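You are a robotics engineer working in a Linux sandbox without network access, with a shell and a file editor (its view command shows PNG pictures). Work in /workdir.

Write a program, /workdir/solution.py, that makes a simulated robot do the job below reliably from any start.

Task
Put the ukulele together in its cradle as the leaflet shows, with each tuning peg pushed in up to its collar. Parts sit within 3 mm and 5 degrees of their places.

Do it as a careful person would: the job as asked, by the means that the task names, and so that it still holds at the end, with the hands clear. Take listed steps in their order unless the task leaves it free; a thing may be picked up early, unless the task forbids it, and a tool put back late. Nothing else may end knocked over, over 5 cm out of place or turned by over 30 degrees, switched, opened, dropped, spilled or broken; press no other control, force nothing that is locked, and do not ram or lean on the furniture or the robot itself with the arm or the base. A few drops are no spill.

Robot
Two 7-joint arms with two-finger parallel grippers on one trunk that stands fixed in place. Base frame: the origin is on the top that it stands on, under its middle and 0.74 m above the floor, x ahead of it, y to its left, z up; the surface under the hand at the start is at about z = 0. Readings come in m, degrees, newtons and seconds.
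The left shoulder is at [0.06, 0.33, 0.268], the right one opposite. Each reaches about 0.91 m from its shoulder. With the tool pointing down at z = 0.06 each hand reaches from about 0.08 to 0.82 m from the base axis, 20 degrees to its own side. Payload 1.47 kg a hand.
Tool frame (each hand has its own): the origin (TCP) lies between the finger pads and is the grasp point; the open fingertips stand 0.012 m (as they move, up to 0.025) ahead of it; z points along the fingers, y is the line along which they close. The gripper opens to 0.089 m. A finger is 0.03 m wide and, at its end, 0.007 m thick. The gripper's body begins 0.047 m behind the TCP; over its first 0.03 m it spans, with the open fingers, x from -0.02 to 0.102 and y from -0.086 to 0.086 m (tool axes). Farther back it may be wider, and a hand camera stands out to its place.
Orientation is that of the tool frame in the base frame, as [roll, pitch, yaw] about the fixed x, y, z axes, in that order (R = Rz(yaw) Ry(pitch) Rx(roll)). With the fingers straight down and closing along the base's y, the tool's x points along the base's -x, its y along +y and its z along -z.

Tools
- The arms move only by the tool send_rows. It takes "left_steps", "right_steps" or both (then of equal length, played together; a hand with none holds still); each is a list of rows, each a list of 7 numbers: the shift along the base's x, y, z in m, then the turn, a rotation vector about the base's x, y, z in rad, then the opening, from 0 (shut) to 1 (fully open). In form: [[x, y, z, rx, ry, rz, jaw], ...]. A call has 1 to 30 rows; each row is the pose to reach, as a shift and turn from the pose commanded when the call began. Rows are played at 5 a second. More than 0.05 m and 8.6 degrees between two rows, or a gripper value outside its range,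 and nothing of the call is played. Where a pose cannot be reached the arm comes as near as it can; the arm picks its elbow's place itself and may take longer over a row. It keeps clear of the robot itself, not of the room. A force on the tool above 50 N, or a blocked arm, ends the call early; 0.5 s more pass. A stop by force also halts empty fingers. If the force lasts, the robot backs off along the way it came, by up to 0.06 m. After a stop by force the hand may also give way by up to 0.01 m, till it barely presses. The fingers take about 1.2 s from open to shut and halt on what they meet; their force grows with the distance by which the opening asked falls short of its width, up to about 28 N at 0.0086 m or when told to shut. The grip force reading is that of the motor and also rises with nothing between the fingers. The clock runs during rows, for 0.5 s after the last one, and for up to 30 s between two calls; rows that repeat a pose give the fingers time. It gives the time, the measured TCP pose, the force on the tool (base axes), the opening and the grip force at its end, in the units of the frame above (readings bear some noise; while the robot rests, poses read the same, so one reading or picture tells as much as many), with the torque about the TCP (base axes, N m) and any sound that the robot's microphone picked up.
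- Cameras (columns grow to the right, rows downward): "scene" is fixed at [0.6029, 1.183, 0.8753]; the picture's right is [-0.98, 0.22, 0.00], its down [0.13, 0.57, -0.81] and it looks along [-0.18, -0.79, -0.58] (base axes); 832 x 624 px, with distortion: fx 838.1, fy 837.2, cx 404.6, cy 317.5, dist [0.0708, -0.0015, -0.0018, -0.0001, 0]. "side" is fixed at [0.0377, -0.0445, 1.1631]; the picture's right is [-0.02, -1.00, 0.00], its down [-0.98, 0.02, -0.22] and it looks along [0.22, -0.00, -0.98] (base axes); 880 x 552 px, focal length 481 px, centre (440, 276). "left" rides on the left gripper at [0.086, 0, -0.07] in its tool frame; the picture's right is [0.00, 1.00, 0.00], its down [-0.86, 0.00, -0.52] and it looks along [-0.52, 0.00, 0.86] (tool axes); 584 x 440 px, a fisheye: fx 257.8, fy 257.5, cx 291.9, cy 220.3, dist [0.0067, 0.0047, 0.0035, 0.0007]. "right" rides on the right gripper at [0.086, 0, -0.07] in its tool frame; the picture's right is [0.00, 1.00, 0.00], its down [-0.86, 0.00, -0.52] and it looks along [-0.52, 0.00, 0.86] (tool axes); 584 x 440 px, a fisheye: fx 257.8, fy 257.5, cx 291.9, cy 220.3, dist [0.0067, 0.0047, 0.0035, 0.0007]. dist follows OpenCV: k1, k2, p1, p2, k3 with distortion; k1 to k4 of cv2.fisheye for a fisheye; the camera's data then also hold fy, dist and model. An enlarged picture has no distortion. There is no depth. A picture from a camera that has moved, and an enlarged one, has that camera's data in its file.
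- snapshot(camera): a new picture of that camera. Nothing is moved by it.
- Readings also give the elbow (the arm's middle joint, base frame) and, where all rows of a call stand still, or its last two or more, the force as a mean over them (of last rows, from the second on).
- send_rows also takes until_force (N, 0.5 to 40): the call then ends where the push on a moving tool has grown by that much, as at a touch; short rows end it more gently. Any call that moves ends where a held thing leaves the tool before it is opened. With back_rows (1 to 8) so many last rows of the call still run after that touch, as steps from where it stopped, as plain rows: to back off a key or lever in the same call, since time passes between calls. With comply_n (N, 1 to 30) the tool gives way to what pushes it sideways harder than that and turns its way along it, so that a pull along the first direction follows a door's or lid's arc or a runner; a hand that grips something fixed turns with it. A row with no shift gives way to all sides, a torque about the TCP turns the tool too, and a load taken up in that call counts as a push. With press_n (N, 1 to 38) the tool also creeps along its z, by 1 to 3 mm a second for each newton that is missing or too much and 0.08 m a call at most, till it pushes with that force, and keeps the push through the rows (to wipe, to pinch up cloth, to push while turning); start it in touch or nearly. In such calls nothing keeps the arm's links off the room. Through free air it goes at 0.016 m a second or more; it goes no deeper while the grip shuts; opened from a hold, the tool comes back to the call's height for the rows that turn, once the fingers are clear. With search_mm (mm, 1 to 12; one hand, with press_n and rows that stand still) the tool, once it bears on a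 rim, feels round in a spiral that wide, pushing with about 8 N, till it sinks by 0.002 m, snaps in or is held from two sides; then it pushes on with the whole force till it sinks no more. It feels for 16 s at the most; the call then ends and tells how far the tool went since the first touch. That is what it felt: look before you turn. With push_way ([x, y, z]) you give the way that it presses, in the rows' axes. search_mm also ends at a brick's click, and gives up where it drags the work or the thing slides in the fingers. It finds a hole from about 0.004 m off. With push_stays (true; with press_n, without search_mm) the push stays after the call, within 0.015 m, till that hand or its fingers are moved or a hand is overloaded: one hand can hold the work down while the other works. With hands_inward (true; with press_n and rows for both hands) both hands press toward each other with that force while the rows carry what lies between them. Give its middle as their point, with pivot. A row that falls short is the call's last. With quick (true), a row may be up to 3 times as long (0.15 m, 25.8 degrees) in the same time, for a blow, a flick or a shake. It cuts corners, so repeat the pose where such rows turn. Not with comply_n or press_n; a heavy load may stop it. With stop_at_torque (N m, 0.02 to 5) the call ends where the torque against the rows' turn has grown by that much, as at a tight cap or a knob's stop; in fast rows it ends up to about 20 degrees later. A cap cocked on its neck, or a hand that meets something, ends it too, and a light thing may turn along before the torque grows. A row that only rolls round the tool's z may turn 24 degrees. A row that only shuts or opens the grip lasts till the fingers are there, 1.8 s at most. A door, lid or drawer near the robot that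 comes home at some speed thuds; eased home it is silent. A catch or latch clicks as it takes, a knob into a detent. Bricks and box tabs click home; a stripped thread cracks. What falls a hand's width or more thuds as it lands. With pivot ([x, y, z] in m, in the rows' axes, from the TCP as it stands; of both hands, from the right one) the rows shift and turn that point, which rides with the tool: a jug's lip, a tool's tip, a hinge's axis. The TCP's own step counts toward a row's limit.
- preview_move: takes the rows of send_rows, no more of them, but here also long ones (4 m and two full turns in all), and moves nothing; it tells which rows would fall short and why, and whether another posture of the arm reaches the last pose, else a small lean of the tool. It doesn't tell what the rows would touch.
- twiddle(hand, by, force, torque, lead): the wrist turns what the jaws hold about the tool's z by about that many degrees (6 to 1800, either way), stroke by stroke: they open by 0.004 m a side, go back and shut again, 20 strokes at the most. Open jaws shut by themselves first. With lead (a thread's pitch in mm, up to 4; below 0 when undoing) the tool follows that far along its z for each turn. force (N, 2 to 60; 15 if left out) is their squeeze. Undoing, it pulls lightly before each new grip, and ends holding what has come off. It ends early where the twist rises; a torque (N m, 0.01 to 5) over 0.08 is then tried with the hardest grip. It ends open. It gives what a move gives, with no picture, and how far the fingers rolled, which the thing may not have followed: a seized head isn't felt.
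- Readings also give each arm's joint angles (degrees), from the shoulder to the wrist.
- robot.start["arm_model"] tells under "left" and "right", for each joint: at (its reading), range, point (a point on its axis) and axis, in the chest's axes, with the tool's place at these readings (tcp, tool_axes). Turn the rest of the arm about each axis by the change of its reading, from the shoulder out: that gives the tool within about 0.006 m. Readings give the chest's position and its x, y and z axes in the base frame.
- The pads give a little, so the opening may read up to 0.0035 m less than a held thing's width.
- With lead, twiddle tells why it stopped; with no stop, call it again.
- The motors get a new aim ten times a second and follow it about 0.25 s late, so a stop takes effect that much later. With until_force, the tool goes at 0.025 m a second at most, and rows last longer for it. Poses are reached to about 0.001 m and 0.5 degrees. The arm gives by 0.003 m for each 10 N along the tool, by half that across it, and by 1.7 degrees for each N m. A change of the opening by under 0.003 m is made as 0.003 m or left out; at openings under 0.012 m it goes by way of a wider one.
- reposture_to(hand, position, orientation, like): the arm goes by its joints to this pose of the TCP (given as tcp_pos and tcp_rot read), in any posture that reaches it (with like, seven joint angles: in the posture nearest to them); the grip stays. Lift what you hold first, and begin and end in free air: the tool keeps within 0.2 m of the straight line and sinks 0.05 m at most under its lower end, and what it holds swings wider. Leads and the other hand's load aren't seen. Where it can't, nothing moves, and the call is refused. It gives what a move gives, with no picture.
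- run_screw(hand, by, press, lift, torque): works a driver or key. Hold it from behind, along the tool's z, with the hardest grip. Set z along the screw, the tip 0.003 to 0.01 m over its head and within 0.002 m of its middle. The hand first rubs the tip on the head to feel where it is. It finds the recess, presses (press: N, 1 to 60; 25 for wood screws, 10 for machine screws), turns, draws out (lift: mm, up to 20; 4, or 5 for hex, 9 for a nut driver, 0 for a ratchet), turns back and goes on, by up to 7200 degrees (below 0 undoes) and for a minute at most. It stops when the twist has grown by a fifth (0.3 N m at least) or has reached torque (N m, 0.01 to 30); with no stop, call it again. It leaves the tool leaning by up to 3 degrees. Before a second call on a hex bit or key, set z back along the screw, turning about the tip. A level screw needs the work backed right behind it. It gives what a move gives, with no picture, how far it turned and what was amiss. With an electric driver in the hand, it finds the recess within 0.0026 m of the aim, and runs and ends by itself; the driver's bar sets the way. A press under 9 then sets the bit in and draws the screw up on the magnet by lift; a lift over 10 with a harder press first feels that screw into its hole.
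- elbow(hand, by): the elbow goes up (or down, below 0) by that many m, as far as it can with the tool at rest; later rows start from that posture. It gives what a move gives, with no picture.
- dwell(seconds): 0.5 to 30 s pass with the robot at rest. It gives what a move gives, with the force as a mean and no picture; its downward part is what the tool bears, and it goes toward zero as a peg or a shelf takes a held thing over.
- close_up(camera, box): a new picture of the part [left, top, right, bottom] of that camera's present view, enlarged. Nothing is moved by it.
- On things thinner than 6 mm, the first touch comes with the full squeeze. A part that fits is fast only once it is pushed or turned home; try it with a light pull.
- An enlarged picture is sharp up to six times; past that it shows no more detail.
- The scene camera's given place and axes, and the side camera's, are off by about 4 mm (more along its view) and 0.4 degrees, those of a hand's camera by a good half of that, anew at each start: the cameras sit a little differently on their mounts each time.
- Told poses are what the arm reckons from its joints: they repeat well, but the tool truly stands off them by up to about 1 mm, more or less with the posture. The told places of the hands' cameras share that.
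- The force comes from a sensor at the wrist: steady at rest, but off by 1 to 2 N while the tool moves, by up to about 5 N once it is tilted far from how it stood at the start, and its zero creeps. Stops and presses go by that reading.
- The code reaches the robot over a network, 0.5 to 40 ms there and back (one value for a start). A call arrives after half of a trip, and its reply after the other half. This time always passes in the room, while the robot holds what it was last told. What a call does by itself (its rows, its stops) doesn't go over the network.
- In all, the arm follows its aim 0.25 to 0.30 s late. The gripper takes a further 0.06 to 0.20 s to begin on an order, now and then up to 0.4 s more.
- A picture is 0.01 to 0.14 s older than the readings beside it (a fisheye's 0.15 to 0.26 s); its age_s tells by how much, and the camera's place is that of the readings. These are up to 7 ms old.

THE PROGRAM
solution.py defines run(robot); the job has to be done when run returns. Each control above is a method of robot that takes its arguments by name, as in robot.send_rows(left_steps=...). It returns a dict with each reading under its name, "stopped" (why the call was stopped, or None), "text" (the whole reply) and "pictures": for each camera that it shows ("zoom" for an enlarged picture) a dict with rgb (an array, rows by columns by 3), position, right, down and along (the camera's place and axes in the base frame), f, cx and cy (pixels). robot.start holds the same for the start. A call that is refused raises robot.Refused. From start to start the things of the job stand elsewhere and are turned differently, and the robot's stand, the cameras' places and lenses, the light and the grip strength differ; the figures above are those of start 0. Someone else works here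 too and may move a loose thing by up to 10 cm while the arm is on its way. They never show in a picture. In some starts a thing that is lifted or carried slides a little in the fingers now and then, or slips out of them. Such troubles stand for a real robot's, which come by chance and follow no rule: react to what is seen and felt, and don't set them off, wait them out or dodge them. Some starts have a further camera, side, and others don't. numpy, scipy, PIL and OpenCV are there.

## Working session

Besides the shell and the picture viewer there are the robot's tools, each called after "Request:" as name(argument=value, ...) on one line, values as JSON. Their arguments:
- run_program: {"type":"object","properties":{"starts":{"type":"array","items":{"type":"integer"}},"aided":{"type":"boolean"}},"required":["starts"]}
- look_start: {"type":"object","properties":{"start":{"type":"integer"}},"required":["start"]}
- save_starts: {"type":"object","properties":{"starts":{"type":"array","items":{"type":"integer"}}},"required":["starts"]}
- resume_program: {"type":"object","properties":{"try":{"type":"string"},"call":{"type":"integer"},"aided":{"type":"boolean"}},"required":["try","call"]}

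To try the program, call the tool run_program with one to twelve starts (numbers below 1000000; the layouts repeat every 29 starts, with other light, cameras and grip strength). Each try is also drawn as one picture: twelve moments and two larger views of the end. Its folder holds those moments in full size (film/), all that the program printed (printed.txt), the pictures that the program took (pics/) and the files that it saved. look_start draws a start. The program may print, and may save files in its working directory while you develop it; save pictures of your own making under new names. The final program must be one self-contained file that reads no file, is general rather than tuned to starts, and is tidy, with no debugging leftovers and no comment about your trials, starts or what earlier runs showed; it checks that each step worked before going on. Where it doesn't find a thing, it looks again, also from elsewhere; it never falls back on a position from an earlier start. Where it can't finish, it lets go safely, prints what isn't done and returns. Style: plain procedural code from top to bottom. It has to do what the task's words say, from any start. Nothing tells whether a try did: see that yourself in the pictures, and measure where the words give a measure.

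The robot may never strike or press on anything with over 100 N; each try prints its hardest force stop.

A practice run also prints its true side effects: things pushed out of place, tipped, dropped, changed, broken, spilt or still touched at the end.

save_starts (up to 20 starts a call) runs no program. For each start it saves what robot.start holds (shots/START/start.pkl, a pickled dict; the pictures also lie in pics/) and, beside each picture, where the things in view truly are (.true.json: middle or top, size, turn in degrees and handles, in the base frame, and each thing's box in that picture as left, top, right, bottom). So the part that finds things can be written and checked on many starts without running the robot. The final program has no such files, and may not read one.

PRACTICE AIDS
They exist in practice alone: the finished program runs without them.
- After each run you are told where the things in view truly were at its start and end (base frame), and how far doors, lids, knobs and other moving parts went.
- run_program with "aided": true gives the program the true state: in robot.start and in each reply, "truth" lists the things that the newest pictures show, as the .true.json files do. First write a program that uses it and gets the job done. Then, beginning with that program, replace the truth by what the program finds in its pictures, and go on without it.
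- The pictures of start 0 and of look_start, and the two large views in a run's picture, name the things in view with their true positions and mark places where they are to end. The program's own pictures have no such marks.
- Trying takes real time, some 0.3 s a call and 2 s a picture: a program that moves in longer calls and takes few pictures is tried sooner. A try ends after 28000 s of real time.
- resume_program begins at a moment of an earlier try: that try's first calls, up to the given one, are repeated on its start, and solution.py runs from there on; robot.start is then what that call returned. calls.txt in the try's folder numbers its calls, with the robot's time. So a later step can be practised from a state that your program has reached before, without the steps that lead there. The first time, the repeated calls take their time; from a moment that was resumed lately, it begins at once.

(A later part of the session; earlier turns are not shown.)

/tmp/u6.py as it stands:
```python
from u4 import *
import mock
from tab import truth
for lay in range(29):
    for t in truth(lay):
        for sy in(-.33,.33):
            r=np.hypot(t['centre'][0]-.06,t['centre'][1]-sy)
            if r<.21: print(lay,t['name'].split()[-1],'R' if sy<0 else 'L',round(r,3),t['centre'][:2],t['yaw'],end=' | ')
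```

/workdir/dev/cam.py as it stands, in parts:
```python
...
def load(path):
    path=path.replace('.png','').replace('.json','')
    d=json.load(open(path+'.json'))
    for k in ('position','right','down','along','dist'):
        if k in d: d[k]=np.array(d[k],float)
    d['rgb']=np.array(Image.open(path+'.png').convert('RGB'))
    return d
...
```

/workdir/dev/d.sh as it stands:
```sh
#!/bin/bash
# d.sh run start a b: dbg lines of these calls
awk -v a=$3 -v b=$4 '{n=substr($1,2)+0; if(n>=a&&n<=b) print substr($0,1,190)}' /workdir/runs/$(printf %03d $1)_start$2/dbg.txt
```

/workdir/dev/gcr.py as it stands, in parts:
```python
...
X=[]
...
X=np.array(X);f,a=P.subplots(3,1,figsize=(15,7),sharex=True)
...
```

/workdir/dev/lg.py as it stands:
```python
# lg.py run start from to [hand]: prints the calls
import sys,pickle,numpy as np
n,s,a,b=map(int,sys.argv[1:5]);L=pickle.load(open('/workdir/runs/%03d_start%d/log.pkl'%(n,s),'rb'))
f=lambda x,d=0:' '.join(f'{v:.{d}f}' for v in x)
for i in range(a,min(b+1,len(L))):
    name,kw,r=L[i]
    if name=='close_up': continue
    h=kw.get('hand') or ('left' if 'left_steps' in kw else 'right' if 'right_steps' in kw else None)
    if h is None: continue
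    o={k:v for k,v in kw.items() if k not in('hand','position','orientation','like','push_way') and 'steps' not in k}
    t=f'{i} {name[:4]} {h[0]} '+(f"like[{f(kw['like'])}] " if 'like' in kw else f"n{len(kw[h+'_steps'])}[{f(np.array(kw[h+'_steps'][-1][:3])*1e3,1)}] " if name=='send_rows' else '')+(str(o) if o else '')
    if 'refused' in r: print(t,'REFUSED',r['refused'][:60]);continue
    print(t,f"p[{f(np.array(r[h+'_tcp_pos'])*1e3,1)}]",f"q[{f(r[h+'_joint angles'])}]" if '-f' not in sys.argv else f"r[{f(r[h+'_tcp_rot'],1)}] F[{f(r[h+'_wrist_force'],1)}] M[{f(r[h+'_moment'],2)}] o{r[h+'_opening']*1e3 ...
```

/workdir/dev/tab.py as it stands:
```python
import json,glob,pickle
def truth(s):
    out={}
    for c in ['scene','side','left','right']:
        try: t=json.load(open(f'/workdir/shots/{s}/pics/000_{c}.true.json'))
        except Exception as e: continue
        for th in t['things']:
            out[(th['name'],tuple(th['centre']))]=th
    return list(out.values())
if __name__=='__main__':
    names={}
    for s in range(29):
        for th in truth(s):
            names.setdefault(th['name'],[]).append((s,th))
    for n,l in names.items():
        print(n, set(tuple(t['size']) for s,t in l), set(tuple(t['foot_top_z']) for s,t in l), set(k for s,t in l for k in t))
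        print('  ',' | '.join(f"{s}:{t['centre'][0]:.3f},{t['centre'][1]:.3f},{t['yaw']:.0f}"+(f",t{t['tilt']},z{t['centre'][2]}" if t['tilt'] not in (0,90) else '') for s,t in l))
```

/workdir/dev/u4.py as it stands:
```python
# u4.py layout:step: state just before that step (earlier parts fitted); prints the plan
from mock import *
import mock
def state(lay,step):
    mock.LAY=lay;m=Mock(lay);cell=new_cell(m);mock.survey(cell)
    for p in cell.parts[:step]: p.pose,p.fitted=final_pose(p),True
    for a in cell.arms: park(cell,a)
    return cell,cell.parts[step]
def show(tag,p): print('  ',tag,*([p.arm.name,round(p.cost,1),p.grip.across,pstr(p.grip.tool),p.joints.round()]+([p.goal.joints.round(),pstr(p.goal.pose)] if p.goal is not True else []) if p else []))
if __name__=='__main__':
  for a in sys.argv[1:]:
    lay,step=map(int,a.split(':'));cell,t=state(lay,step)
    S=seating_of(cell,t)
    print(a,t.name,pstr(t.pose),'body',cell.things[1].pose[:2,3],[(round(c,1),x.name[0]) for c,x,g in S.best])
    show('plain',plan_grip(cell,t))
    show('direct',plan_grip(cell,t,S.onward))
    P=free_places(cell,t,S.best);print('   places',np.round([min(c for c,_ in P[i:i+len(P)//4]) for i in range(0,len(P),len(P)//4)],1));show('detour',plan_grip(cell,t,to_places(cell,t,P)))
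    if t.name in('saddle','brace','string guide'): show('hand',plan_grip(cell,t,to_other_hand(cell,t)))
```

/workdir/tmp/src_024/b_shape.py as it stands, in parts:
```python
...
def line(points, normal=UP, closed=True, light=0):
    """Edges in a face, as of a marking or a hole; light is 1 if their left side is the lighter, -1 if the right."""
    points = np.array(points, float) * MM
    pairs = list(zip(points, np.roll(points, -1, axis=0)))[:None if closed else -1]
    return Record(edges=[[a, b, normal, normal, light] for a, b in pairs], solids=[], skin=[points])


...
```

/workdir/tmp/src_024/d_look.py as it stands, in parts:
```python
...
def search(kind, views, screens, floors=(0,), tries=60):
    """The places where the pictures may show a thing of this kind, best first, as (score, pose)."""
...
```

```bash
cd /workdir/dev; cat gcr.py; ls ../runs | tail -15; python ry.py; echo; python tj.py $(ls ../runs | tail -1)
```

```text
import pickle,sys,os,numpy as np
d='/workdir/runs/'+sys.argv[1]
R=pickle.load(open(d+'/rep.pkl','rb')) if os.path.exists(d+'/rep.pkl') else [(i,*x) for i,x in enumerate(pickle.load(open(d+'/log.pkl','rb'))) if 'truth' in x[2] and x[0]!='close_up']
import matplotlib;matplotlib.use('Agg');import matplotlib.pyplot as P
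X=[]
for i,n,k,r in R:
    t={t['name'].split()[-1]:t['centre'] for t in r['truth']}
    if all(x in t for x in('guide','neck','fretboard','body')) and t['fretboard'][2]>.06 and abs(t['fretboard'][0]-t['body'][0])<.01:
        nx=t['body'][0]+(t['neck'][0]-t['body'][0])*1.2
        X.append([i,(t['guide'][0]-nx)*1e3,(t['neck'][0]-round(t['body'][0],2))*1e3,(t['neck'][2]-.044)*1e3,*r['left_wrist_force'],*r['right_wrist_force']])
X=np.array(X);f,a=P.subplots(3,1,figsize=(15,7),sharex=True)
for j,l in(1,'guide rel'),(2,'neck x'),(3,'neck z'): a[0].plot(X[:,0],X[:,j],label=l)
a[0].legend();a[1].plot(X[:,0],X[:,[4,7]]);a[2].plot(X[:,0],X[:,[6,9]]);a[2].plot(X[:,0],X[:,[5,8]],':');[x.grid() for x in a];P.tight_layout();P.savefig('/workdir/tmp/a.png',dpi=90)
023_start131
023_start143
024_start146
024_start149
024_start150
024_start151
024_start154
024_start159
024_start161
024_start165
024_start167
024_start170
024_start171
024_start172
025_start172
022:100 Y240bsssf | 022:101 Y211bssfp | 022:102 (slip) | 022:91 Y279bssfp | 022:99 Y346bssfp | 023:116 Y267bs+sfppppp+ | 023:117 Y200bs+ | 023:118 Y261bs+sfpppp!OUTY219 | 023:120 Y170bs!OUTY156sfpppp!OUTY215 | 023:124 (slip)Y173bs+sfpppp!OUTY38 | 023:125 Y312bss+ | 023:128 Y157bs+sfpppp+spp | 023:129 Y287bss+sfpppp | 023:131 Y271b | 023:143 Y210b | 024:154 Y11bs+sfpppp+ | 024:159 Y308bss+sfpppp+ | 024:165 Y26bs+sfpppp!OUT | 024:167 Y193bs+sfppp | 024:170 Y355bs+sfpppp!OUTY295s+ | 024:171 Y327bs+sfppppp!OUTY190s+ | 024:172 Y35bs+sfpppp!OUT(slip) | 
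752 gui 323,-116,65/-89/1; 753 fre 322,-11,66/-89/0; 788 gui 317,-116,65/-89/0; 793 gui 315,-116,65/-90/0; 805 fre 320,-10,66/-90/0; 883 rin 326,149,69/-138/0; 899 rin 324,149,69/-138/0; 901 sou 318,181,64/-90/1 sad 318,233,76/90/1; 902 bod 319,181,36/-90/1; 903 rin 323,148,71/-138/1; 906 bod 319,181,34/-90/0 rin 324,148,69/-138/0 sad 320,233,74/90/0; 910 sou 319,181,62/-90/0; 913 gui 313,-116,65/-90/0; 943 rin 326,148,69/-138/0; 1017 gui 315,-116,65/-90/0; 1043 rin 325,150,69/-137/0; 1046 fre 322,-10,66/-89/1 gui 317,-115,65/-89/1; 1061 gui 315,-115,65/-90/0; 1069 gui 317,-115,65/-90/0; 1072 gui 315,-115,65/-90/1; 1075 fre 320,-9,66/-90/0; 1137 gui 313,-116,65/-90/0; 1139 fre 320,-11,66/-90/0; 1141 gui 316,-116,65/-90/0; 1142 gui 314,-116,65/-90/0; 1144 rin 326,148,69/-138/0; 1150 gui 312,-116,66/-90/1; 1154 gui 314,-116,66/-90/1; 
```

```bash
cd /workdir/dev; cat > plot.py <<'E'
import cv2,numpy as np
def plot(x,panels,W=1400,H=200,path='/workdir/tmp/a.png'):
    C=[(200,0,0),(0,0,220),(0,150,0),(0,150,200),(150,0,150),(90,90,90)]
    im=np.full((H*len(panels),W,3),255,np.uint8);x=np.asarray(x,float);px=lambda v:(40+(v-x.min())/np.ptp(x)*(W-50)).astype(int)
    for k,p in enumerate(panels):
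        lo=min(np.min(v) for v in p.values());hi=max(np.max(v) for v in p.values());py=lambda v:(k*H+H-12-(np.asarray(v,float)-lo)/(hi-lo+1e-9)*(H-24)).astype(int)
        for t in np.unique(np.round(np.r_[np.linspace(lo,hi,5),0])):
            cv2.line(im,(40,int(py(t))),(W,int(py(t))),(220,220,220));cv2.putText(im,'%g'%t,(2,int(py(t))+4),0,.4,(0,0,0))
        for t in np.unique(np.round(np.linspace(x.min(),x.max(),20),-1)): cv2.putText(im,'%d'%t,(int(px(t))-10,k*H+H-1),0,.35,(0,0,0))
        for j,(n,v) in enumerate(p.items()):
            cv2.polylines(im,[np.c_[px(x),py(v)].astype(np.int32)],False,C[j],1,cv2.LINE_AA);cv2.putText(im,n,(50+110*j,k*H+14),0,.45,C[j])
    cv2.imwrite(path,im)
E
python - <<'E'
s=open('gcr.py').read()
s=s.replace("import matplotlib;matplotlib.use('Agg');import matplotlib.pyplot as P","from plot import plot")
s=s[:s.index('X=np.array(X)')]+"X=np.array(X);plot(X[:,0],[{'guide rel':X[:,1],'neck x':X[:,2],'neck z':X[:,3]},{'Lx':X[:,4],'Rx':X[:,7]},{'Lz':X[:,6],'Rz':X[:,9],'Ly':X[:,5],'Ry':X[:,8]}])\n"
open('gcr.py','w').write(s)
E
python gcr.py 025_start172; python - <<'E'
import pickle
R=pickle.load(open('/workdir/runs/025_start172/rep.pkl','rb'))
print([t for t in R[0][3]['truth'] if 'ring' in t['name']])
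E
bash d.sh 24 172 860 886 | cut -c1-150
```

```text
[{'name': 'rosette ring', 'centre': [0.32, 0.136, 0.061], 'size': [0.058, 0.058, 0.012], 'yaw': -56.0, 'tilt': 0, 'foot_top_z': [0.055, 0.067]}, {'name': 'black string guide', 'centre': [0.319, -0.116, 0.065], 'size': [0.006, 0.036, 0.016], 'yaw': -91.0, 'tilt': 0, 'foot_top_z': [0.057, 0.073]}]
[862] neck 0.54 [0.45 0.22 -0.6 0.0 0.08 0.18]
[862] sight 1 [0.74 0.77] host [0.05 -0.02 -0.06 0.02 0.04 -0.01] part [-0.68 0.39 0.16 0.24 0.79 0.15]
[864] stance left 8.07 [20.06 11.46 11.02][135.0 16.0 0.0] [40.0 21.0 9.0 117.0 72.0 37.0 -4.0]
[873] neck 0.84 [-0.45 0.37 -0.35 0.07 -0.06 -0.08]
[873] sight 2 [0.85 0.8] host [0.11 -0.0 -0.09 0.06 -0.04 -0.0] part [0.43 -0.33 -0.06 0.25 -0.63 0.14]
[876] neck 0.77 [-0.2 0.26 -0.64 0.17 -0.09 -0.11]
[876] sight 2 [0.84 0.79] host [0.05 0.0 -0.05 0.11 0.01 0.09] part [-0.12 -0.23 -0.35 0.03 0.06 0.01]
[877] squeeze 0.0 0.0 0.0 [0.07 -0.24 0.0]
[878] squeeze 0.0 0.9 1.0 [-0.53 0.06 0.1]
[879] squeeze 0.8 3.1 2.7 [0.57 0.46 -0.1]
[880] squeeze 1.0 3.6 3.1 [0.57 0.46 -0.1]
[881] squeeze 1.3 5.1 4.6 [1.17 0.66 0.4]
[882] squeeze 1.6 5.8 5.7 [0.97 0.76 0.6]
[883] squeeze 2.1 6.2 5.7 [1.07 0.56 -0.3]
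[884] squeeze 3.2 6.4 6.3 [-0.03 -0.14 0.4]
[885] squeeze 4.8 6.9 7.1 [-0.13 0.16 0.2]
[886] squeeze 5.0 7.1 7.1 [0.37 -0.14 0.1]
```

View /workdir/tmp/a.png

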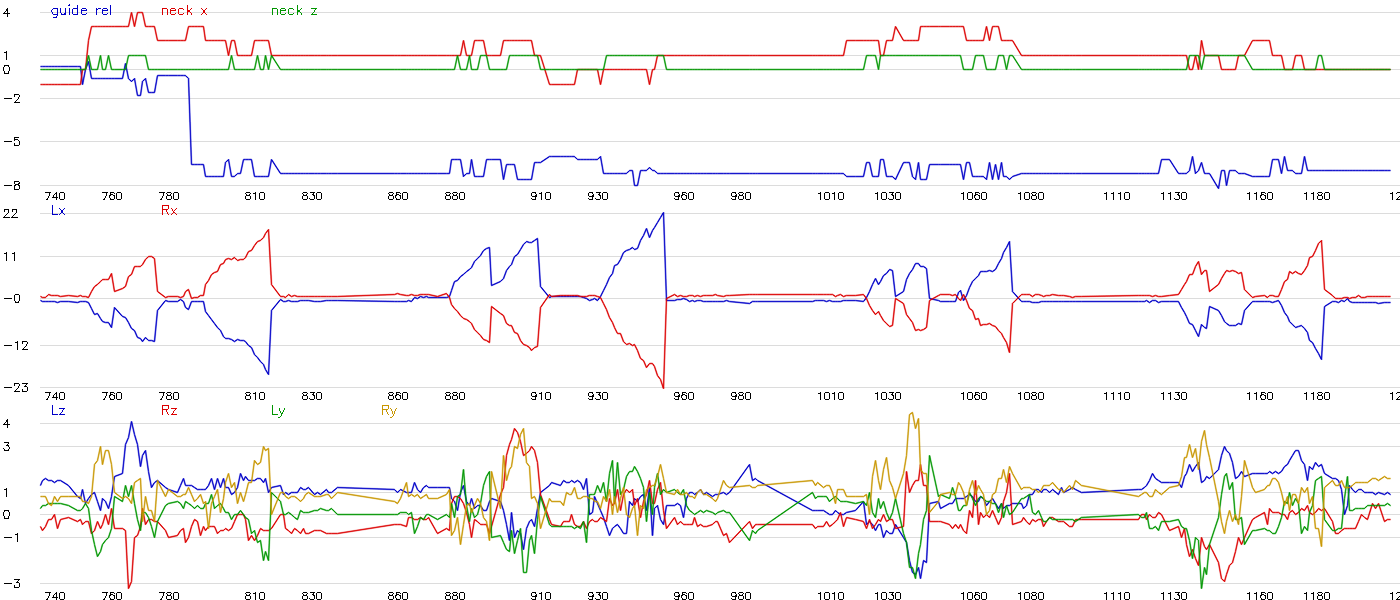

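```bash
cd /workdir/dev; python tj.py 025_start172 782 792; bash d.sh 24 172 776 795 | cut -c1-150; python lg.py 24 172 783 791 | cut -c1-230; grep -h "examined string" ../runs/024_start*/dbg.txt | cut -c1-100
```

```text
783 send [3] [-1,1,1] [,1,1,-1] 
784 send [4] [0,0,1] [,0,1,-1] 
785 send [7] [-1,0,2] [,0,1,-1] 
786 send [9] [-2,1,1] [,2,1,-1] nec 322,-76,44/-89/0
787 send [3] [-3,0,1] [,2,1,-1] nec 323,-76,44/-89/0 gui 323,-116,65/-90/0
788 send [6] [-1,0,1] [0,1,0] bod 320,181,34/-90/0 sou 320,181,62/-90/0 sad 320,234,74/91/0 fre 322,-10,66/-89/0 gui 317,-116,65/-89/0
789 repo [] [-1,0,1] [0,1,0] 
790 dwel [] [-1,0,1] [0,1,0] 
791 send [4] [-1,0,1] [,1,1,-1] 
792 send [6] [-1,0,1] [1,0,0] 
[776] unwound [-3.3 0.4 1.6] [2.7 1.1 -0.5]
[778] neck 0.82 [2.36 0.18 -0.12 0.12 -0.06 0.81]
[778] sight 2 [0.87 0.88] host [-0.03 0.11 0.02 0.06 0.01 -0.06] part [0.08 0.19 0.45 0.01 -0.01 -0.01]
[778] seen 11.75 [-11.74 -0.15 -1.15 -0.7 -0.6 -1.22]
[782] neck 0.81 [1.96 -0.12 -0.28 0.22 -0.02 0.26]
[782] sight 2 [0.85 0.87] host [-0.02 0.01 0.02 -0.0 0.0 -0.06] part [-0.7 0.19 0.05 -0.07 -0.46 -0.4]
[782] stance left 0.07 [15.0 -0.0 16.21][180.0 0.0 -0.0] [66.0 15.0 5.0 114.0 -2.0 51.0 -108.0]
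[786] stance right 4.06 [21.09 -0.0 15.58][180.0 16.0 0.0] [9.0 -2.0 16.0 134.0 8.0 63.0 20.0]
[793] squeeze 0.0 0.0 0.0 [0.5 0.22 0.25]
[794] squeeze 0.0 1.0 0.61 [0.7 0.02 0.55]
[795] squeeze 0.0 1.7 1.51 [0.7 0.12 0.35]
783 send l n3[0.0 0.0 0.0]  p[264.2 -155.5 109.4] q[62 19 6 114 -3 47 -111] 
784 send l n4[-31.5 -1.4 -23.7]  p[232.2 -156.4 85.9] q[64 20 7 117 -4 44 -107] 
785 send l n7[0.0 -0.2 -20.1]  p[232.3 -157.1 65.9] q[66 22 4 117 -3 41 -107] 
786 send l n9[7.0 0.0 -0.1] {'until_force': 4} p[238.9 -157.2 65.7] q[66 22 4 117 -3 41 -108] 
787 send r n3[0.0 0.0 0.0]  p[367.1 -167.9 59.3] q[27 8 -23 147 62 59 50] 
788 send r n6[-0.1 0.1 77.4]  p[367.1 -168.1 135.9] q[26 -7 -23 148 50 62 65] 
789 repo r like[7 -1 17 134 8 62 20]  p[376.3 -156.2 126.6] q[15 -1 10 134 8 62 20] 
791 send r n4[0.0 -0.0 -42.2]  p[376.8 -156.2 84.7] q[15 4 10 137 7 54 20] 
[1204] examined string guide True -0.01 [1.16 0.22 -0.18 -2.08 -0.58 -0.06]
[1543] examined string guide True -0.51 [0.94 0.45 -0.66 -0.27 0.51 0.63]
[1594] examined string guide False -0.89 [2.23 -0.03 -1.12 0.05 -0.75 0.2]
[1310] examined string guide False -0.45 [6.0 -0.02 -0.79 -0.53 1.05 -0.11]
[1430] examined string guide True 0.57 [0.38 0.42 0.27 -2.93 1.05 0.33]
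[1689] examined string guide False -0.52 [-2.99 0.31 -0.53 -0.58 0.09 0.01]
[1753] examined string guide False -0.39 [-3.2 0.48 -0.47 -1.77 0.32 0.25]
[1829] examined string guide True -0.01 [0.12 0.38 -0.01 -2.47 0.01 -0.08]
[1235] examined string guide True -0.35 [-1.25 0.35 -0.55 0.66 -0.7 -0.18]
```

```bash
cd /workdir/dev; cat > slips.py <<'E'
import pickle,glob,re,numpy as np
for f in sorted(glob.glob('/workdir/runs/0*_start*/dbg.txt')):
    d=f[:-8];D=open(f).read().split('\n');L=None;g=0;h='left'
    for n,l in enumerate(D):
        m=re.match(r'\[(\d+)\] (\w+) (.*)',l)
        if not m: continue
        i=int(m[1])
        if m[2]=='grasped': g=i
        if m[2]=='plan': h='left' if ' left ' in l else 'right'
        if 'slipped out' in l and m[2]=='TROUBLE':
            L=L or pickle.load(open(d+'/log.pkl','rb'))
            p=lambda j:(np.array(next(L[k][2][h+'_tcp_pos'] for k in range(j,0,-1) if h+'_tcp_pos' in L[k][2]))*1e3).round().astype(int).tolist()
            nx=next((x for x in D[n:] if re.search('\] (locate|found)',x)),'')
            nl=next((x for x in D[n:] if re.search('\] (locate)',x)),'')
            print(d.split('/')[-1],m[3].split(' slipped')[0][4:],'+%d'%(i-g),L[i][0][:4],p(i-1),p(i),'|',re.sub(r'\.\d+','',nl.split('locate')[-1].split('moved')[0]))
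E
python slips.py; grep -n "SAFE_HEIGHT" ../src/f_room.py | head; cat ../src/f_room.py | sed -n 1,132p
```

```text
016_start39 neck +1 send [389, 60, 57] [389, 60, 84] |  neck 0 [516 52 65][-0 6 177] 
016_start43 neck +1 send [320, -70, 82] [320, -70, 112] |  neck 0 [326 62 95][-6 5 -91] 
017_start43 rosette +4 repo [194, -287, 148] [375, -241, 190] |  rosette 0 [415 -207 17][7 16 13] 
021_start100 brace +4 repo [227, -138, 146] [302, -63, 181] |  brace 0 [285 -93 7][72 -0 111] 
022_start102 rosette +1 send [178, -332, 30] [178, -332, 60] |  rosette 0 [163 -334 12][-0 0 16] 
023_start124 rosette +24 send [270, 86, 94] [272, 87, 91] |  bridge [0 0] [459 419 8][-0 0 59] 
023_start131 neck +4 repo [473, -91, 178] [338, -100, 186] |  neck [0 0] [379 24 44][0 4 -90] 
023_start131 soundboard +1 send [391, 495, 41] [391, 496, 72] |  soundboard [0 0] [339 499 19][7 0 173] 
023_start131 saddle +4 repo [383, -59, 150] [342, 117, 153] |  saddle [0 0 0] [539 17 8][-115 -9 92] 
023_start143 bridge +8 send [321, 162, 148] [321, 232, 147] |  bridge [0] [319 240 76][-27 -0 5] 
024_start154 soundboard +3 send [402, 424, 74] [402, 424, 76] |  soundboard 0 [408 471 22][-0 -0 82] 
024_start154 peg +4 repo [385, -354, 143] [210, -128, 140] |  peg 0 [190 -100 5][-0 -2 -60] 
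024_start172 rosette +8 send [380, 172, 146] [320, 136, 146] | 
3:SAFE_HEIGHT = 0.105
# ---------------------------------------------------------------- keeping clear

SAFE_HEIGHT = 0.105
# Balls (x, y, z, radius) that cover shoulder, forearm, wrist and hand of the right arm; the left is its mirror image.
LINK_BALLS = [np.array(balls) * MM for balls in (
    [(0, 0, 0, 60), (0, 80, 0, 62), (0, 65, 90, 58), (0, 0, 130, 55), (0, 0, 210, 60)],
    [(0, 0, 0, 58), (0, -80, 0, 55), (-78, -70, 70, 55), (-78, 0, 80, 52), (-78, 0, 140, 50), (-78, 0, 200, 48)],
    [(0, -50, -85, 42), (0, -60, 0, 48), (0, 0, 0, 50)],
    [(-76, 0, -23, 50), (-76, 0, 37, 48), (-76, 0, 87, 48), (-76, 0, 127, 50)])]


def fingertip(opening):
    """How far the fingertips stand ahead of the TCP, in mm; the fingers swing on links."""
    return np.sqrt(55 ** 2 - (opening / 2 - 9.035) ** 2) - 30.04


@functools.lru_cache(maxsize=None)
def gripper_model(width, spare=0.0, margin=0.0):
    """The gripper in its tool frame, with the room its fingers sweep as they open from width by spare mm a side."""
    tip = max(fingertip(width), fingertip(width + 2 * spare)) + margin
    root, inner, outer = fingertip(width + 2 * spare) - 38, width / 2 - margin, width / 2 + spare + margin
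    pieces = [solid(corners(both(15 + margin), (side * inner, side * (outer + 7)), (root, tip))
                    + corners(both(9 + margin), [side * (outer + 13)], (root, tip - 19)), False) for side in both(1)]
    pieces += [solid(corners(both(19), (side * inner, side * (outer + 17)), [root])
                     + corners(both(19), [side * (outer + 42)], (root - 23, -77))
                     + corners(both(19), [0], (-62, -77)), False) for side in both(1)]
    pieces += [solid(corners(both(20), both(47), [-47]) + corners(both(38), both(50), (-110, -150)), False),
               block((0, 104), both(16), (-125, -53), False), block((-55, 0), both(16), (-110, -72), False)]
    return model_of(pieces)


def stand_model(arms):
    """What is fixed of the robot: the camera pole with its foot and clamp, and the pedestals of the arms."""
    pieces = [turned([(53, 0), (53, 45), (40, 85)], drawn=False), block((-80, 72), both(28), (85, 122), False),
              solid(circle(18, (0, 0, 120)) + circle(18, (-180, 0, 760)), False)]
    return model_of(pieces + [turned([(74, -5), (74, 270)], arm.shoulder * [1, 1, 0] / MM, drawn=False) for arm in arms])


def distance_to(model, points):
    """How far points in a model's frame lie outside its solids (a little less than the true distance)."""
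    listed = points.reshape(-1, 3).T
    distances = [(planes[:, :3] @ listed + planes[:, 3:]).max(axis=0) for planes in model.solids]
    return np.min(distances, axis=0).reshape(points.shape[:-1])


def outside_box(kind, pose, points):
    planes = kind.model.box @ inv(pose)
    return (planes[:, :3] @ points.reshape(-1, 3).T + planes[:, 3:]).max(axis=0).reshape(points.shape[:-1])


def hand_balls(arm, opened=False):
    """Balls (centre and radius, in the tool frame) that cover the gripper and its load."""
    half = (FULL_OPENING if opened else arm.opening) / 2
    balls = [(85, 0, -75, 25), (50, 0, -100, 25), (-35, 0, -90, 25), (0, 0, -75, 45)]
    balls += [ball for side in both(1) for ball in ((0, side * (half + 16), -52, 30), (0, side * (half + 4), 0, 22))]
    balls = np.array(balls) * MM
    if arm.load:
        points = apply(arm.hold, thinned(arm.load.kind.model.skin, 20 * MM))
        balls = np.vstack([balls, np.c_[points, np.full(len(points), 12 * MM)]])
    return balls


def all_balls(arm, joints, hand):
    """Centres, for each set of joints, and radii of the balls that cover the arm's links, then of the hand's."""
    groups = zip([*LINK_BALLS, hand], *link_frames(arm, joints))
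    centres = [balls[:, :3] * [1, arm.signs[0], 1] @ turning.transpose(0, 2, 1) + place[:, None] for balls, turning, place in groups]
    return np.concatenate(centres, axis=1), np.vstack([*LINK_BALLS, hand])[:, 3]


def other_arm(cell, arm):
    return cell.arms[arm is cell.arms[0]]


def room_in_walls(cell, centres, radii, aloft):
    """How far balls are from the walls, the leaflet and the things on the table."""
    gaps = [centres[..., 2] - (0.065 if aloft else 0.025), cell.far[0] - centres[..., 0], centres[..., 1] - cell.near[1]]
    gaps += [distance_to(thing.kind.model, apply(inv(thing.pose), centres)) for thing in named(cell, "leaflet")]
    gaps += [outside_box(thing.kind, thing.pose, centres) - 0.01 for thing in named(cell, "body") + named(cell, "neck")]
    return (np.min(gaps, axis=0) - radii).min(axis=1)


def room(cell, arm, joints, beside, aloft=False):
    """The clearance of the arm for each set of joints: from the robot itself, and from the room.

    beside lists postures of the other arm. Fingers and load count only where they have to stay aloft.
    """
    other, links = other_arm(cell, arm), slice(None if aloft else sum(map(len, LINK_BALLS)))
    centres, radii = all_balls(arm, joints, hand_balls(arm)[:None if aloft else 4])
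    theirs, their_radii = all_balls(other, beside, hand_balls(other, opened=beside is other.parked))
    apart = cdist(theirs.reshape(-1, 3), centres.reshape(-1, 3)) - np.tile(their_radii, len(theirs))[:, None]
    robot = np.minimum(apart.min(axis=0).reshape(len(centres), -1) - 0.02, distance_to(cell.stand, centres))
    robot[:, :5] = 1
    robot[:, 11:] = np.minimum(robot[:, 11:], (norm(centres[:, 11:, None] - centres[:, None, :5]) - radii[:5]).min(axis=2))
    return np.array([(robot - radii).min(axis=1), room_in_walls(cell, centres[:, links], radii[links], aloft)])


def room_aloft(cell, arm, joints):
    return room(cell, arm, joints, other_arm(cell, arm).joints, True).min(axis=0)


def bend_between(first, second):
    """How different two postures are, in degrees; near the upright, only the sum of joints 1 and 3 counts."""
    change = np.asarray(second) - first
    return norm(np.stack([change[..., 0] + change[..., 2], norm(change * [0.3, 1, 0.3, 1, 1, 1, 1])], axis=-1))


def best_posture(cell, arm, pose, like=None, beside=None, spacing=4):
    """The joint angles that reach the pose most comfortably, as (cost, joints); the cost is infinite if none do."""
    joints = postures(arm, pose, spacing)
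    if not len(joints):
        return np.inf, None
    other = other_arm(cell, arm)
    robot, walls = room(cell, arm, joints, beside if beside is not None else other.joints if other.load else other.parked)
    # With its forearm rolled over, the arm swings its elbow out by itself, so it needs room for that.
    for rolled in joints[:, 4] > 125, joints[:, 4] < -125:
        walls[rolled] = walls[rolled].min(initial=1)
    clear = np.minimum(robot, walls)
    cost = np.abs(joints[:, [2, 4]]).sum(axis=1) / 120 + np.maximum(0, joints[:, 3] - 125) / 25
    cost += 3 * (np.abs(joints[:, 4]) > 100) + np.maximum(0, np.abs(joints[:, [2, 6]]) - [50, 145]).sum(axis=1) / 30
    cost += np.where(clear < 0.002, np.inf, np.maximum(0, 1.7 - clear / 0.025) ** 2)
    best = np.argmin(cost if like is None else cost + bend_between(like, joints) / 20)
    return cost[best], joints[best]


def way_cost(cell, arm, start, end):
    """What it costs to go straight from one set of joint angles to another; infinite if the way is not clear."""
    clear = room_aloft(cell, arm, np.linspace(start, end, 4 + int(np.abs(end - start).max() / 5)))
    if clear.min() < min(0.015, clear[0] - 0.003, clear[-1] - 0.003):
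        return np.inf
    return 1 + np.abs(end - start).max() / 180 + 60 * max(0, min(0.04, clear[0], clear[-1]) - clear.min())

/workdir/dev/slips.py:13: SyntaxWarning: invalid escape sequence '\]'
  nx=next((x for x in D[n:] if re.search('\] (locate|found)',x)),'')
/workdir/dev/slips.py:14: SyntaxWarning: invalid escape sequence '\]'
  nl=next((x for x in D[n:] if re.search('\] (locate)',x)),'')
```

```bash
cd /workdir/dev; grep -E "table|found (peg|rack)|plan peg|locate peg|TROUBLE|closer|still" ../runs/024_start167/dbg.txt | sed 's/\.[0-9]\+\([] ]\)/\1/3g' | cut -c1-170 | head -40; echo; grep -E "table|brace|TROUBLE" ../runs/024_start150/dbg.txt | sed 's/\.[0-9]\+\([] ]\)/\1/3g' | cut -c1-170 | head -12; cat u6.py; sed -n 1,200p mock.py | wc -l
```

```text
[40] table [-0.11 -0.63] [0 0]
[67] found rack [(0.48, [304.0, -410.0, 10.0]), (0.15, [353.0, 420.0, 18.0]), (-0.16, [241.0, -89.0, 4])]
[81] found peg [(0.6, [338.0, -422.0, 11.0]), (0.54, [345.0, -383.0, 20.0]), (0.51, [271.0, -425.0, 12]), (0.49, [270.0, -383.0, 20])]
[93] closer 0.8 0.78 [345 -382 20][1 0 -0]
[105] closer 0.69 0.66 [272 -424 12][-25 8 -7]
[117] closer 0.79 0.78 [271 -383 20][0 -0 4]
[561] plan peg left ends 8.18 2.71 54 63 [-0 2 20][-180 -15 -90] [72 58 1 65 5 42 -16]
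[571] locate peg 0.85 [271.95 -383 19][-0 -0 4] moved [0 0]
[571] plan peg left ends 8.18 3.17 54 63 [-0 2 20][-180 -15 -90] [73 57 -0 67 5 41 -16]
[586] plan peg left True 8.69 1.25 21 30 [-18 -0 24][180 15 -0] [3 21 -7 125 -8 47 -28]
[595] locate peg 0.83 [499.22 380 5][0 -2 -30] moved [1 3]
[595] plan peg left True 8.17 1.25 21 30 [-18 -0 24][180 15 -0] [-3 18 -3 129 -9 43 -28]
[710] plan peg left ends 8.37 2.71 54 63 [-0 2 20][-180 -15 -90] [63 67 9 48 -1 52 -24]
[720] locate peg 0.83 [346.02 -382 19][-2 -0 0] moved [0 2]
[720] plan peg left ends 7.99 2.54 54 63 [-0 -3 19][-180 -15 -90] [67 66 0 51 9 48 -28]
[738] plan peg left True 9.13 1.25 21 30 [-18 -0 24][180 15 -0] [2 20 -7 126 -8 47 -28]
[747] locate peg 0.82 [500.11 378 6][-0 -3 -29] moved [1 3]
[747] plan peg left True 8.54 1.25 21 30 [-18 -0 24][180 15 -0] [-4 18 -1 129 -9 43 -28]
[882] plan peg left True 10.71 1.31 21 25 [-24 0 23][180 0 180] [62 64 17 60 7 39 -124]
[891] locate peg 0.76 [273.28 -426 9][-25 8 -7] moved [3 1]
[891] plan peg
[891] TROUBLE there is no grip on the peg @ install/fetch/pick_up/miss
[909] still there? 0.78 [3.4 2]
[909] plan peg left True 11.04 1.31 21 25 [-24 0 23][180 0 180] [60 63 20 62 6 38 -124]
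[920] locate peg 0.8 [272.82 -425 10][-25 8 -7] moved [1 1]
[920] plan peg
[920] TROUBLE there is no grip on the peg @ install/fetch/pick_up/miss
[937] still there? 0.78 [1.79 2]
[937] plan peg left True 11.11 1.31 21 25 [-24 0 23][180 0 180] [59 64 22 62 5 37 -124]
[948] locate peg 0.65 [272.81 -425 10][-26 10 -8] moved [1 1]
[948] plan peg
[948] TROUBLE there is no grip on the peg @ install/fetch/pick_up/miss
[965] still there? 0.78 [1.2 0]
[965] found peg [(0.24, [271.0, -425.0, 12.0]), (0.2, [334.0, -420.0, 15.0]), (0.1, [210.0, -266.0, 74])]
[977] closer 0.73 0.4 [271 -425 11][-25 8 -8]
[989] closer 0.77 0.77 [338 -421 10][-0 -2 2]
[989] plan peg right ends 8.91 2.11 54 63 [-0 3 18][180 0 90] [-18 -9 0 168 10 18 -120]
[997] locate peg 0.89 [338.63 -422 10][-0 -2 2] moved [1 2]
[997] plan peg right ends 8.36 2.11 54 63 [-0 3 18][180 0 90] [-17 -8 -1 168 1 18 -112]
[1011] plan peg right True 5.39 0.6 21 30 [-24 0 21][180 0 180] [-16 12 3 141 -1 27 -12]

[40] table [-0.07 -0.57] [0 0]
[67] found brace [(0.79, [172.0, -293.0, 9.0]), (0.37, [290.0, 2.0, 8.0]), (0.33, [347.0, -15.0, 10])]
[199] plan brace left True 6.62 2.68 10 19 [36 -0 15][180 15 -0] [84 33 -6 110 23 24 144]
[210] locate brace 0.76 [172.67 -293 15][-0 -0 84] moved [1 1]
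[210] plan brace left True 6.1 2.22 10 19 [35 -0 13][180 15 -0] [88 34 -9 111 24 23 144]
[217] TROUBLE the fingers missed the brace @ install/fetch/pick_up/grasp/close_on
[222] plan brace left True 6.5 2.22 10 19 [35 -0 13][180 15 -0] [88 34 -9 111 24 23 144]
[231] locate brace 0.27 [169.75 -315 15][-0 -0 84] moved [22 0]
[231] TROUBLE the brace is not where it was seen @ install/fetch/pick_up/inspect/locate/miss
[250] found brace [(0.7, [163.0, -382.0, 9.0]), (0.29, [457.0, -173.0, 15.0]), (0.19, [239.0, -62.0, 13])]
[250] plan brace
[266] locate brace 0.61 [162.98 -382 15][0 0 84] moved [1 3]
from u4 import *
for a in sys.argv[1:]:
    lay,step=map(int,a.split(':'));cell,t=state(lay,step);R=cell.arms[1];out=[]
    for P in np.array([[110,10,-115,55,0,90,0.],[110,-9,-90,55,0,90,0.]]):
        R.parked=P;park(cell,R);p=choose_grip(cell,t,seating_of(cell,t),False)
        out.append(f"{p.arm.name[0]}{'' if p.goal.seated else '*'} {p.cost:.1f} tilt{tilt_of(p.tool):.0f} {p.joints.round().astype(int).tolist()}" if p else 'none')
    print(a,t.name[:6],' || '.join(out),flush=True)
89
```

```bash
cd /workdir/dev; cat u4.py; python show.py 24 167:920 150:266; sed -n 1,149p ../src/d_look.py | grep -n "def " 
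```

```text
# u4.py layout:step: state just before that step (earlier parts fitted); prints the plan
from mock import *
import mock
def state(lay,step):
    mock.LAY=lay;m=Mock(lay);cell=new_cell(m);mock.survey(cell)
    for p in cell.parts[:step]: p.pose,p.fitted=final_pose(p),True
    for a in cell.arms: park(cell,a)
    return cell,cell.parts[step]
def show(tag,p): print('  ',tag,*([p.arm.name,round(p.cost,1),p.grip.across,pstr(p.grip.tool),p.joints.round()]+([p.goal.joints.round(),pstr(p.goal.pose)] if p.goal is not True else []) if p else []))
if __name__=='__main__':
  for a in sys.argv[1:]:
    lay,step=map(int,a.split(':'));cell,t=state(lay,step)
    S=seating_of(cell,t)
    print(a,t.name,pstr(t.pose),'body',cell.things[1].pose[:2,3],[(round(c,1),x.name[0]) for c,x,g in S.best])
    show('plain',plan_grip(cell,t))
    show('direct',plan_grip(cell,t,S.onward))
    P=free_places(cell,t,S.best);print('   places',np.round([min(c for c,_ in P[i:i+len(P)//4]) for i in range(0,len(P),len(P)//4)],1));show('detour',plan_grip(cell,t,to_places(cell,t,P)))
    if t.name in('saddle','brace','string guide'): show('hand',plan_grip(cell,t,to_other_hand(cell,t)))
3:def tint(colours):
8:def table_tint(image):
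13:def likeness(view, colours, colour):
18:def laid_flat(view, height, cell):
32:def plan_of(kind, lie):
52:def sightings(kind, lie, view):
79:def views_of(point, views, screens):
86:def colour_score(kind, pose, views):
92:def unexplained(view, screens):
102:def search(kind, views, screens, floors=(0,), tries=60):
127:def calibrate(model, expected, views):
131:    def seen_from(view, unknown):
134:    def misfit(unknown):
```

View /workdir/tmp/a.png

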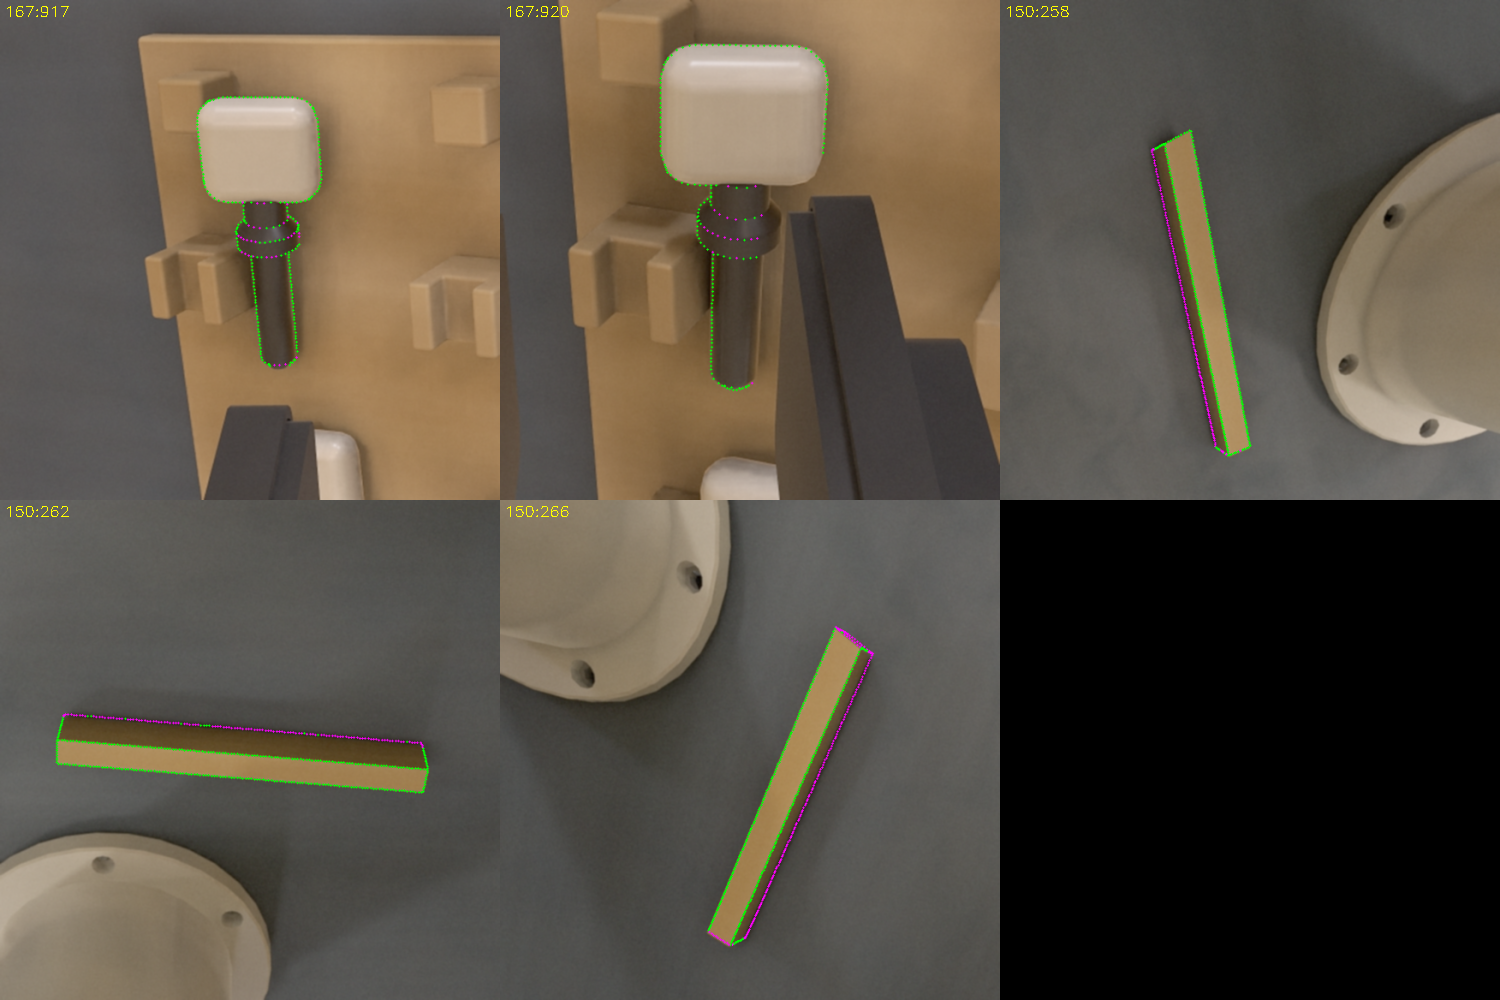

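```bash
cd /workdir/dev; cat > jolt.py <<'E'
import pickle,glob,re,sys,numpy as np
for f in sorted(sum((glob.glob('/workdir/runs/%03d_start*/dbg.txt'%int(a)) for a in sys.argv[1:]),[])):
    d=f[:-8];D=open(f).read().split('\n');L=pickle.load(open(d+'/log.pkl','rb'));out=[];st={}
    ev={}
    for l in D:
        m=re.match(r'\[(\d+)\] (\w+) (.*)',l)
        if m: ev.setdefault(int(m[1]),[]).append((m[2],m[3]))
    last=None;on={'left':0,'right':0};peg=False
    for i,(n,k,r) in enumerate(L):
        if n!='close_up' and 'left_tcp_pos' in r:
            for h in on:
                s=k.get(h+'_steps')
                if s and peg:
                    if k.get('until_force')==4: on[h]=np.sign(s[-1][0])
                    elif on[h] and s[-1][2]>.01: out.append('UP%d(%.0f)'%(i,abs(last[h+'_wrist_force'][0]-r[h+'_wrist_force'][0])));on[h]=0
                    elif on[h] and len(s)==14 or (len(s)!=12 and s[-1][0]*on[h]<-.005): on[h]=0
            last=r
        for t,x in ev.get(i,[]):
            if t=='stance': peg=True
            if t=='RESULT' and x.startswith('peg'): out.append('p')
            if t=='examined' and peg and x.startswith(('string','ros')): out.append(x[0]+re.sub(r'(\.\d)\d',r'\1',' '.join(x.split('[')[1].split()[:2])))
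    if out: print(d.split('/')[-1],*out)
E
python jolt.py 23 24
```

```text
023_start116 UP585(0) p UP799(0) UP823(0) p UP885(0) p UP1000(0) UP1001(0) p UP1080(0) p
023_start118 UP590(0) UP619(0) p UP697(1) UP721(0) p UP846(0) UP847(0) p UP958(0) UP959(0) p UP1108(0)
023_start120 UP662(0) UP689(0) p UP842(0) UP866(0) p UP973(0) UP974(0) p UP1083(0) UP1084(0) p
023_start124 UP597(0) UP622(0) p UP740(0) p UP872(0) p UP998(0) p
023_start128 UP605(0) UP606(0) p UP700(0) UP721(0) p UP815(0) UP851(41) UP856(0) p UP1008(0) UP1009(0) p p UP1218(0) p
023_start129 UP603(0) UP635(0) p UP795(0) UP822(0) p UP877(0) p UP972(0) UP973(0) p UP1063(0)
024_start154 UP704(1) p UP870(0) p p UP1154(2) UP1161(0) p s1.1 0.2 r-0.0 0.0
024_start159 UP1031(0) p UP1178(0) p p UP1462(0) UP1494(1) UP1499(0) p s0.9 0.4 r-0.0 -0.0
024_start165 UP922(0) p UP1112(0) p UP1284(0) p UP1402(0) UP1440(0) UP1520(1) p s2.2 -0.0 r4.8 0.1
024_start167 UP663(0) p UP809(0) p p
024_start170 UP732(0) p UP932(1) p p UP1259(2) UP1266(0) p s6.0 -0.0 r-4.7 0.2 s0.3 0.4 r-0.6 0.3
024_start171 UP804(4) p UP1030(2) UP1035(0) UP1201(1) UP1206(0) UP1297(0) p p UP1588(0) UP1614(1) UP1619(0) p p s-2.9 0.3 r18.2 -9.3 s-3.2 0.4 s0.1 0.3 r-0.1 0.0
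024_start172 UP788(1) p UP925(0) p p p s-1.2 0.3 r-19.9 -1.6
```

```bash
cd /workdir/dev; for s in 154 159 165 170 171 172; do grep -B1 "headstock cannot" ../runs/024_start$s/dbg.txt | grep " neck " | sed "s/^/$s /" | cut -c1-80; done; grep -h -B1 astray ../runs/024_start*/dbg.txt | grep " neck " | awk '{printf $3" "}'; echo; python show.py 24 171:1619 2>&1 | tail -1; cat pics.py | head -20
```

```text
154 [1153] neck 0.12 [-2.23 1.16 -0.05 -0.0 -0.0 -0.55]
159 [1493] neck 0.1 [10.05 1.06 -0.0 0.0 -0.0 1.51]
170 [1258] neck 0.06 [-3.09 -0.23 -0.02 -0.0 -0.0 -0.52]
171 [1613] neck 0.05 [-1.57 -3.6 -1.04 0.04 0.05 0.15]
0.71 0.84 0.68 0.66 0.82 0.85 0.86 0.69 0.78 0.88 0.8 0.67 0.88 0.78 0.84 0.83 0.65 0.75 0.79 0.72 0.76 0.83 0.88 
KeyError: 1619
# pics.py run start:call,call ... : the raw pictures taken at or just before these calls
from show import *
n=int(sys.argv[1]);ims=[];lab=[]
for a in sys.argv[2:]:
    s,calls=a.split(':');s=int(s);L=pickle.load(open(rundir(n,s)+'/log.pkl','rb'))
    for c in calls.split(','):
        c=max(i for i in range(int(c)+1) if L[i][0]=='close_up');v=loadview(n,s,c,None);ims.append(draw(v,[]));lab.append(f'{s}:{c}')
k=len(ims);sheet(ims,min(k,3) if k<=6 else 4 if k<=12 else 6,420 if k<=6 else 330 if k<=12 else 240,labels=lab)
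```

```bash
cd /workdir/dev; python pics.py 24 154:1152,1153 170:1257,1258 171:1612,1613; grep stance ../runs/024_start154/dbg.txt | tail -4 | cut -c1-120; bash d.sh 24 171 1600 1760 | grep -v "squeeze\|sight\|resting" | cut -c1-130 | head -30
```

```text
[999] stance right 3.58 [21.14 -4.2 15.05][-165.0 16.0 0.0] [64.0 -33.0 -2.0 164.0 -26.0 59.0 -100.0]
[1068] stance left 3.32 [21.14 -4.2 15.05][-165.0 16.0 0.0] [112.0 16.0 -39.0 125.0 -3.0 23.0 -104.0]
[1123] stance right 1.1 [15.0 0.0 16.21][180.0 0.0 -0.0] [20.0 -11.0 1.0 145.0 0.0 46.0 20.0]
[1127] stance left 1.81 [21.14 -4.2 15.05][-165.0 16.0 0.0] [72.0 13.0 2.0 124.0 -25.0 26.0 -88.0]
[1611] unwound [-0.3 2.0 1.0] [-2.2 -0.4 0.9]
[1613] neck 0.05 [-1.57 -3.6 -1.04 0.04 0.05 0.15]
[1613] TROUBLE the headstock cannot be made out @ install/press_home/follow_neck
[1634] neck 0.79 [-1.64 -3.51 -0.09 -0.3 0.09 -0.46]
[1634] examined peg False 16.45 [-16.45 -0.4 -0.83 0.47 -0.11 -0.01]
[1636] RESULT peg 16.45 [-16.45 -0.4 -0.83 0.47 -0.11 -0.01]
[1636] TROUBLE the peg is not home @ install
[1648] still there? 0.72 [16.29 1.56]
[1660] neck 0.64 [-1.8 -3.64 -1.12 -0.34 0.16 -0.49]
[1660] examined peg True 0.12 [-0.12 -0.44 -0.29 -0.16 -0.58 -0.76]
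[1662] RESULT peg 0.12 [-0.12 -0.44 -0.29 -0.16 -0.58 -0.76]
[1674] neck 0.76 [-1.35 -3.12 -0.44 -0.08 0.02 -0.49]
[1674] examined peg True -0.12 [0.12 -0.2 -1.12 -2.63 0.82 -0.07]
[1674] neck 0.76 [-1.71 -3.15 -0.48 0.06 -0.16 -0.47]
[1674] examined peg True -0.11 [0.11 -0.41 -1.19 1.5 1.16 -0.22]
[1674] neck 0.76 [-1.35 -3.62 -0.19 0.11 -0.24 -0.47]
[1674] examined peg True 0.1 [-0.09 -0.17 -0.61 0.12 -0.22 -0.69]
[1674] neck 0.76 [-1.71 -3.63 -0.25 0.12 -0.28 -0.47]
[1674] examined peg True 0.08 [-0.08 -0.33 -0.7 0.75 -0.12 -0.26]
[1689] examined string guide False -0.52 [-2.99 0.31 -0.53 -0.58 0.09 0.01]
[1689] examined fretboard True 0.28 [-0.08 -0.07 0.08 -0.1 -0.19 -0.03]
[1704] examined rosette False 7.88 [18.22 -9.39 7.66 0.08 0.66 2.08]
[1704] examined bridge True -0.42 [-0.42 -0.23 -0.47 1.23 0.11 0.13]
[1704] examined saddle True 0.46 [0.28 0.58 0.44 -2.96 -0.01 0.01]
[1704] plan rosette right True 3.63 0.35 57.8 66.8 [0.0 0.0 15.99][180.0 0.0 -0.0] [59.0 18.0 -1.0 118.0 -0.0 44.0 132.0]
[1712] locate rosette 0.93 [323.52 102.72 74.27][0.2 0.22 106.4] moved [0.38 0.53]
[1712] plan rosette right True 3.25 0.35 57.8 66.8 [0.0 0.0 15.99][180.0 0.0 180.0] [60.0 18.0 -1.0 119.0 0.0 44.0 132.0]
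[1717] grasped 57.6 57.8 [-1.2 1.6 1.4]
[1719] held 0.92 [-0.47 0.07 0.4 0.32 -0.03 -0.0]
[1735] fed 3.95 of 8 [0.03 0.29 3.87 0.11 -0.19 -0.15]
```

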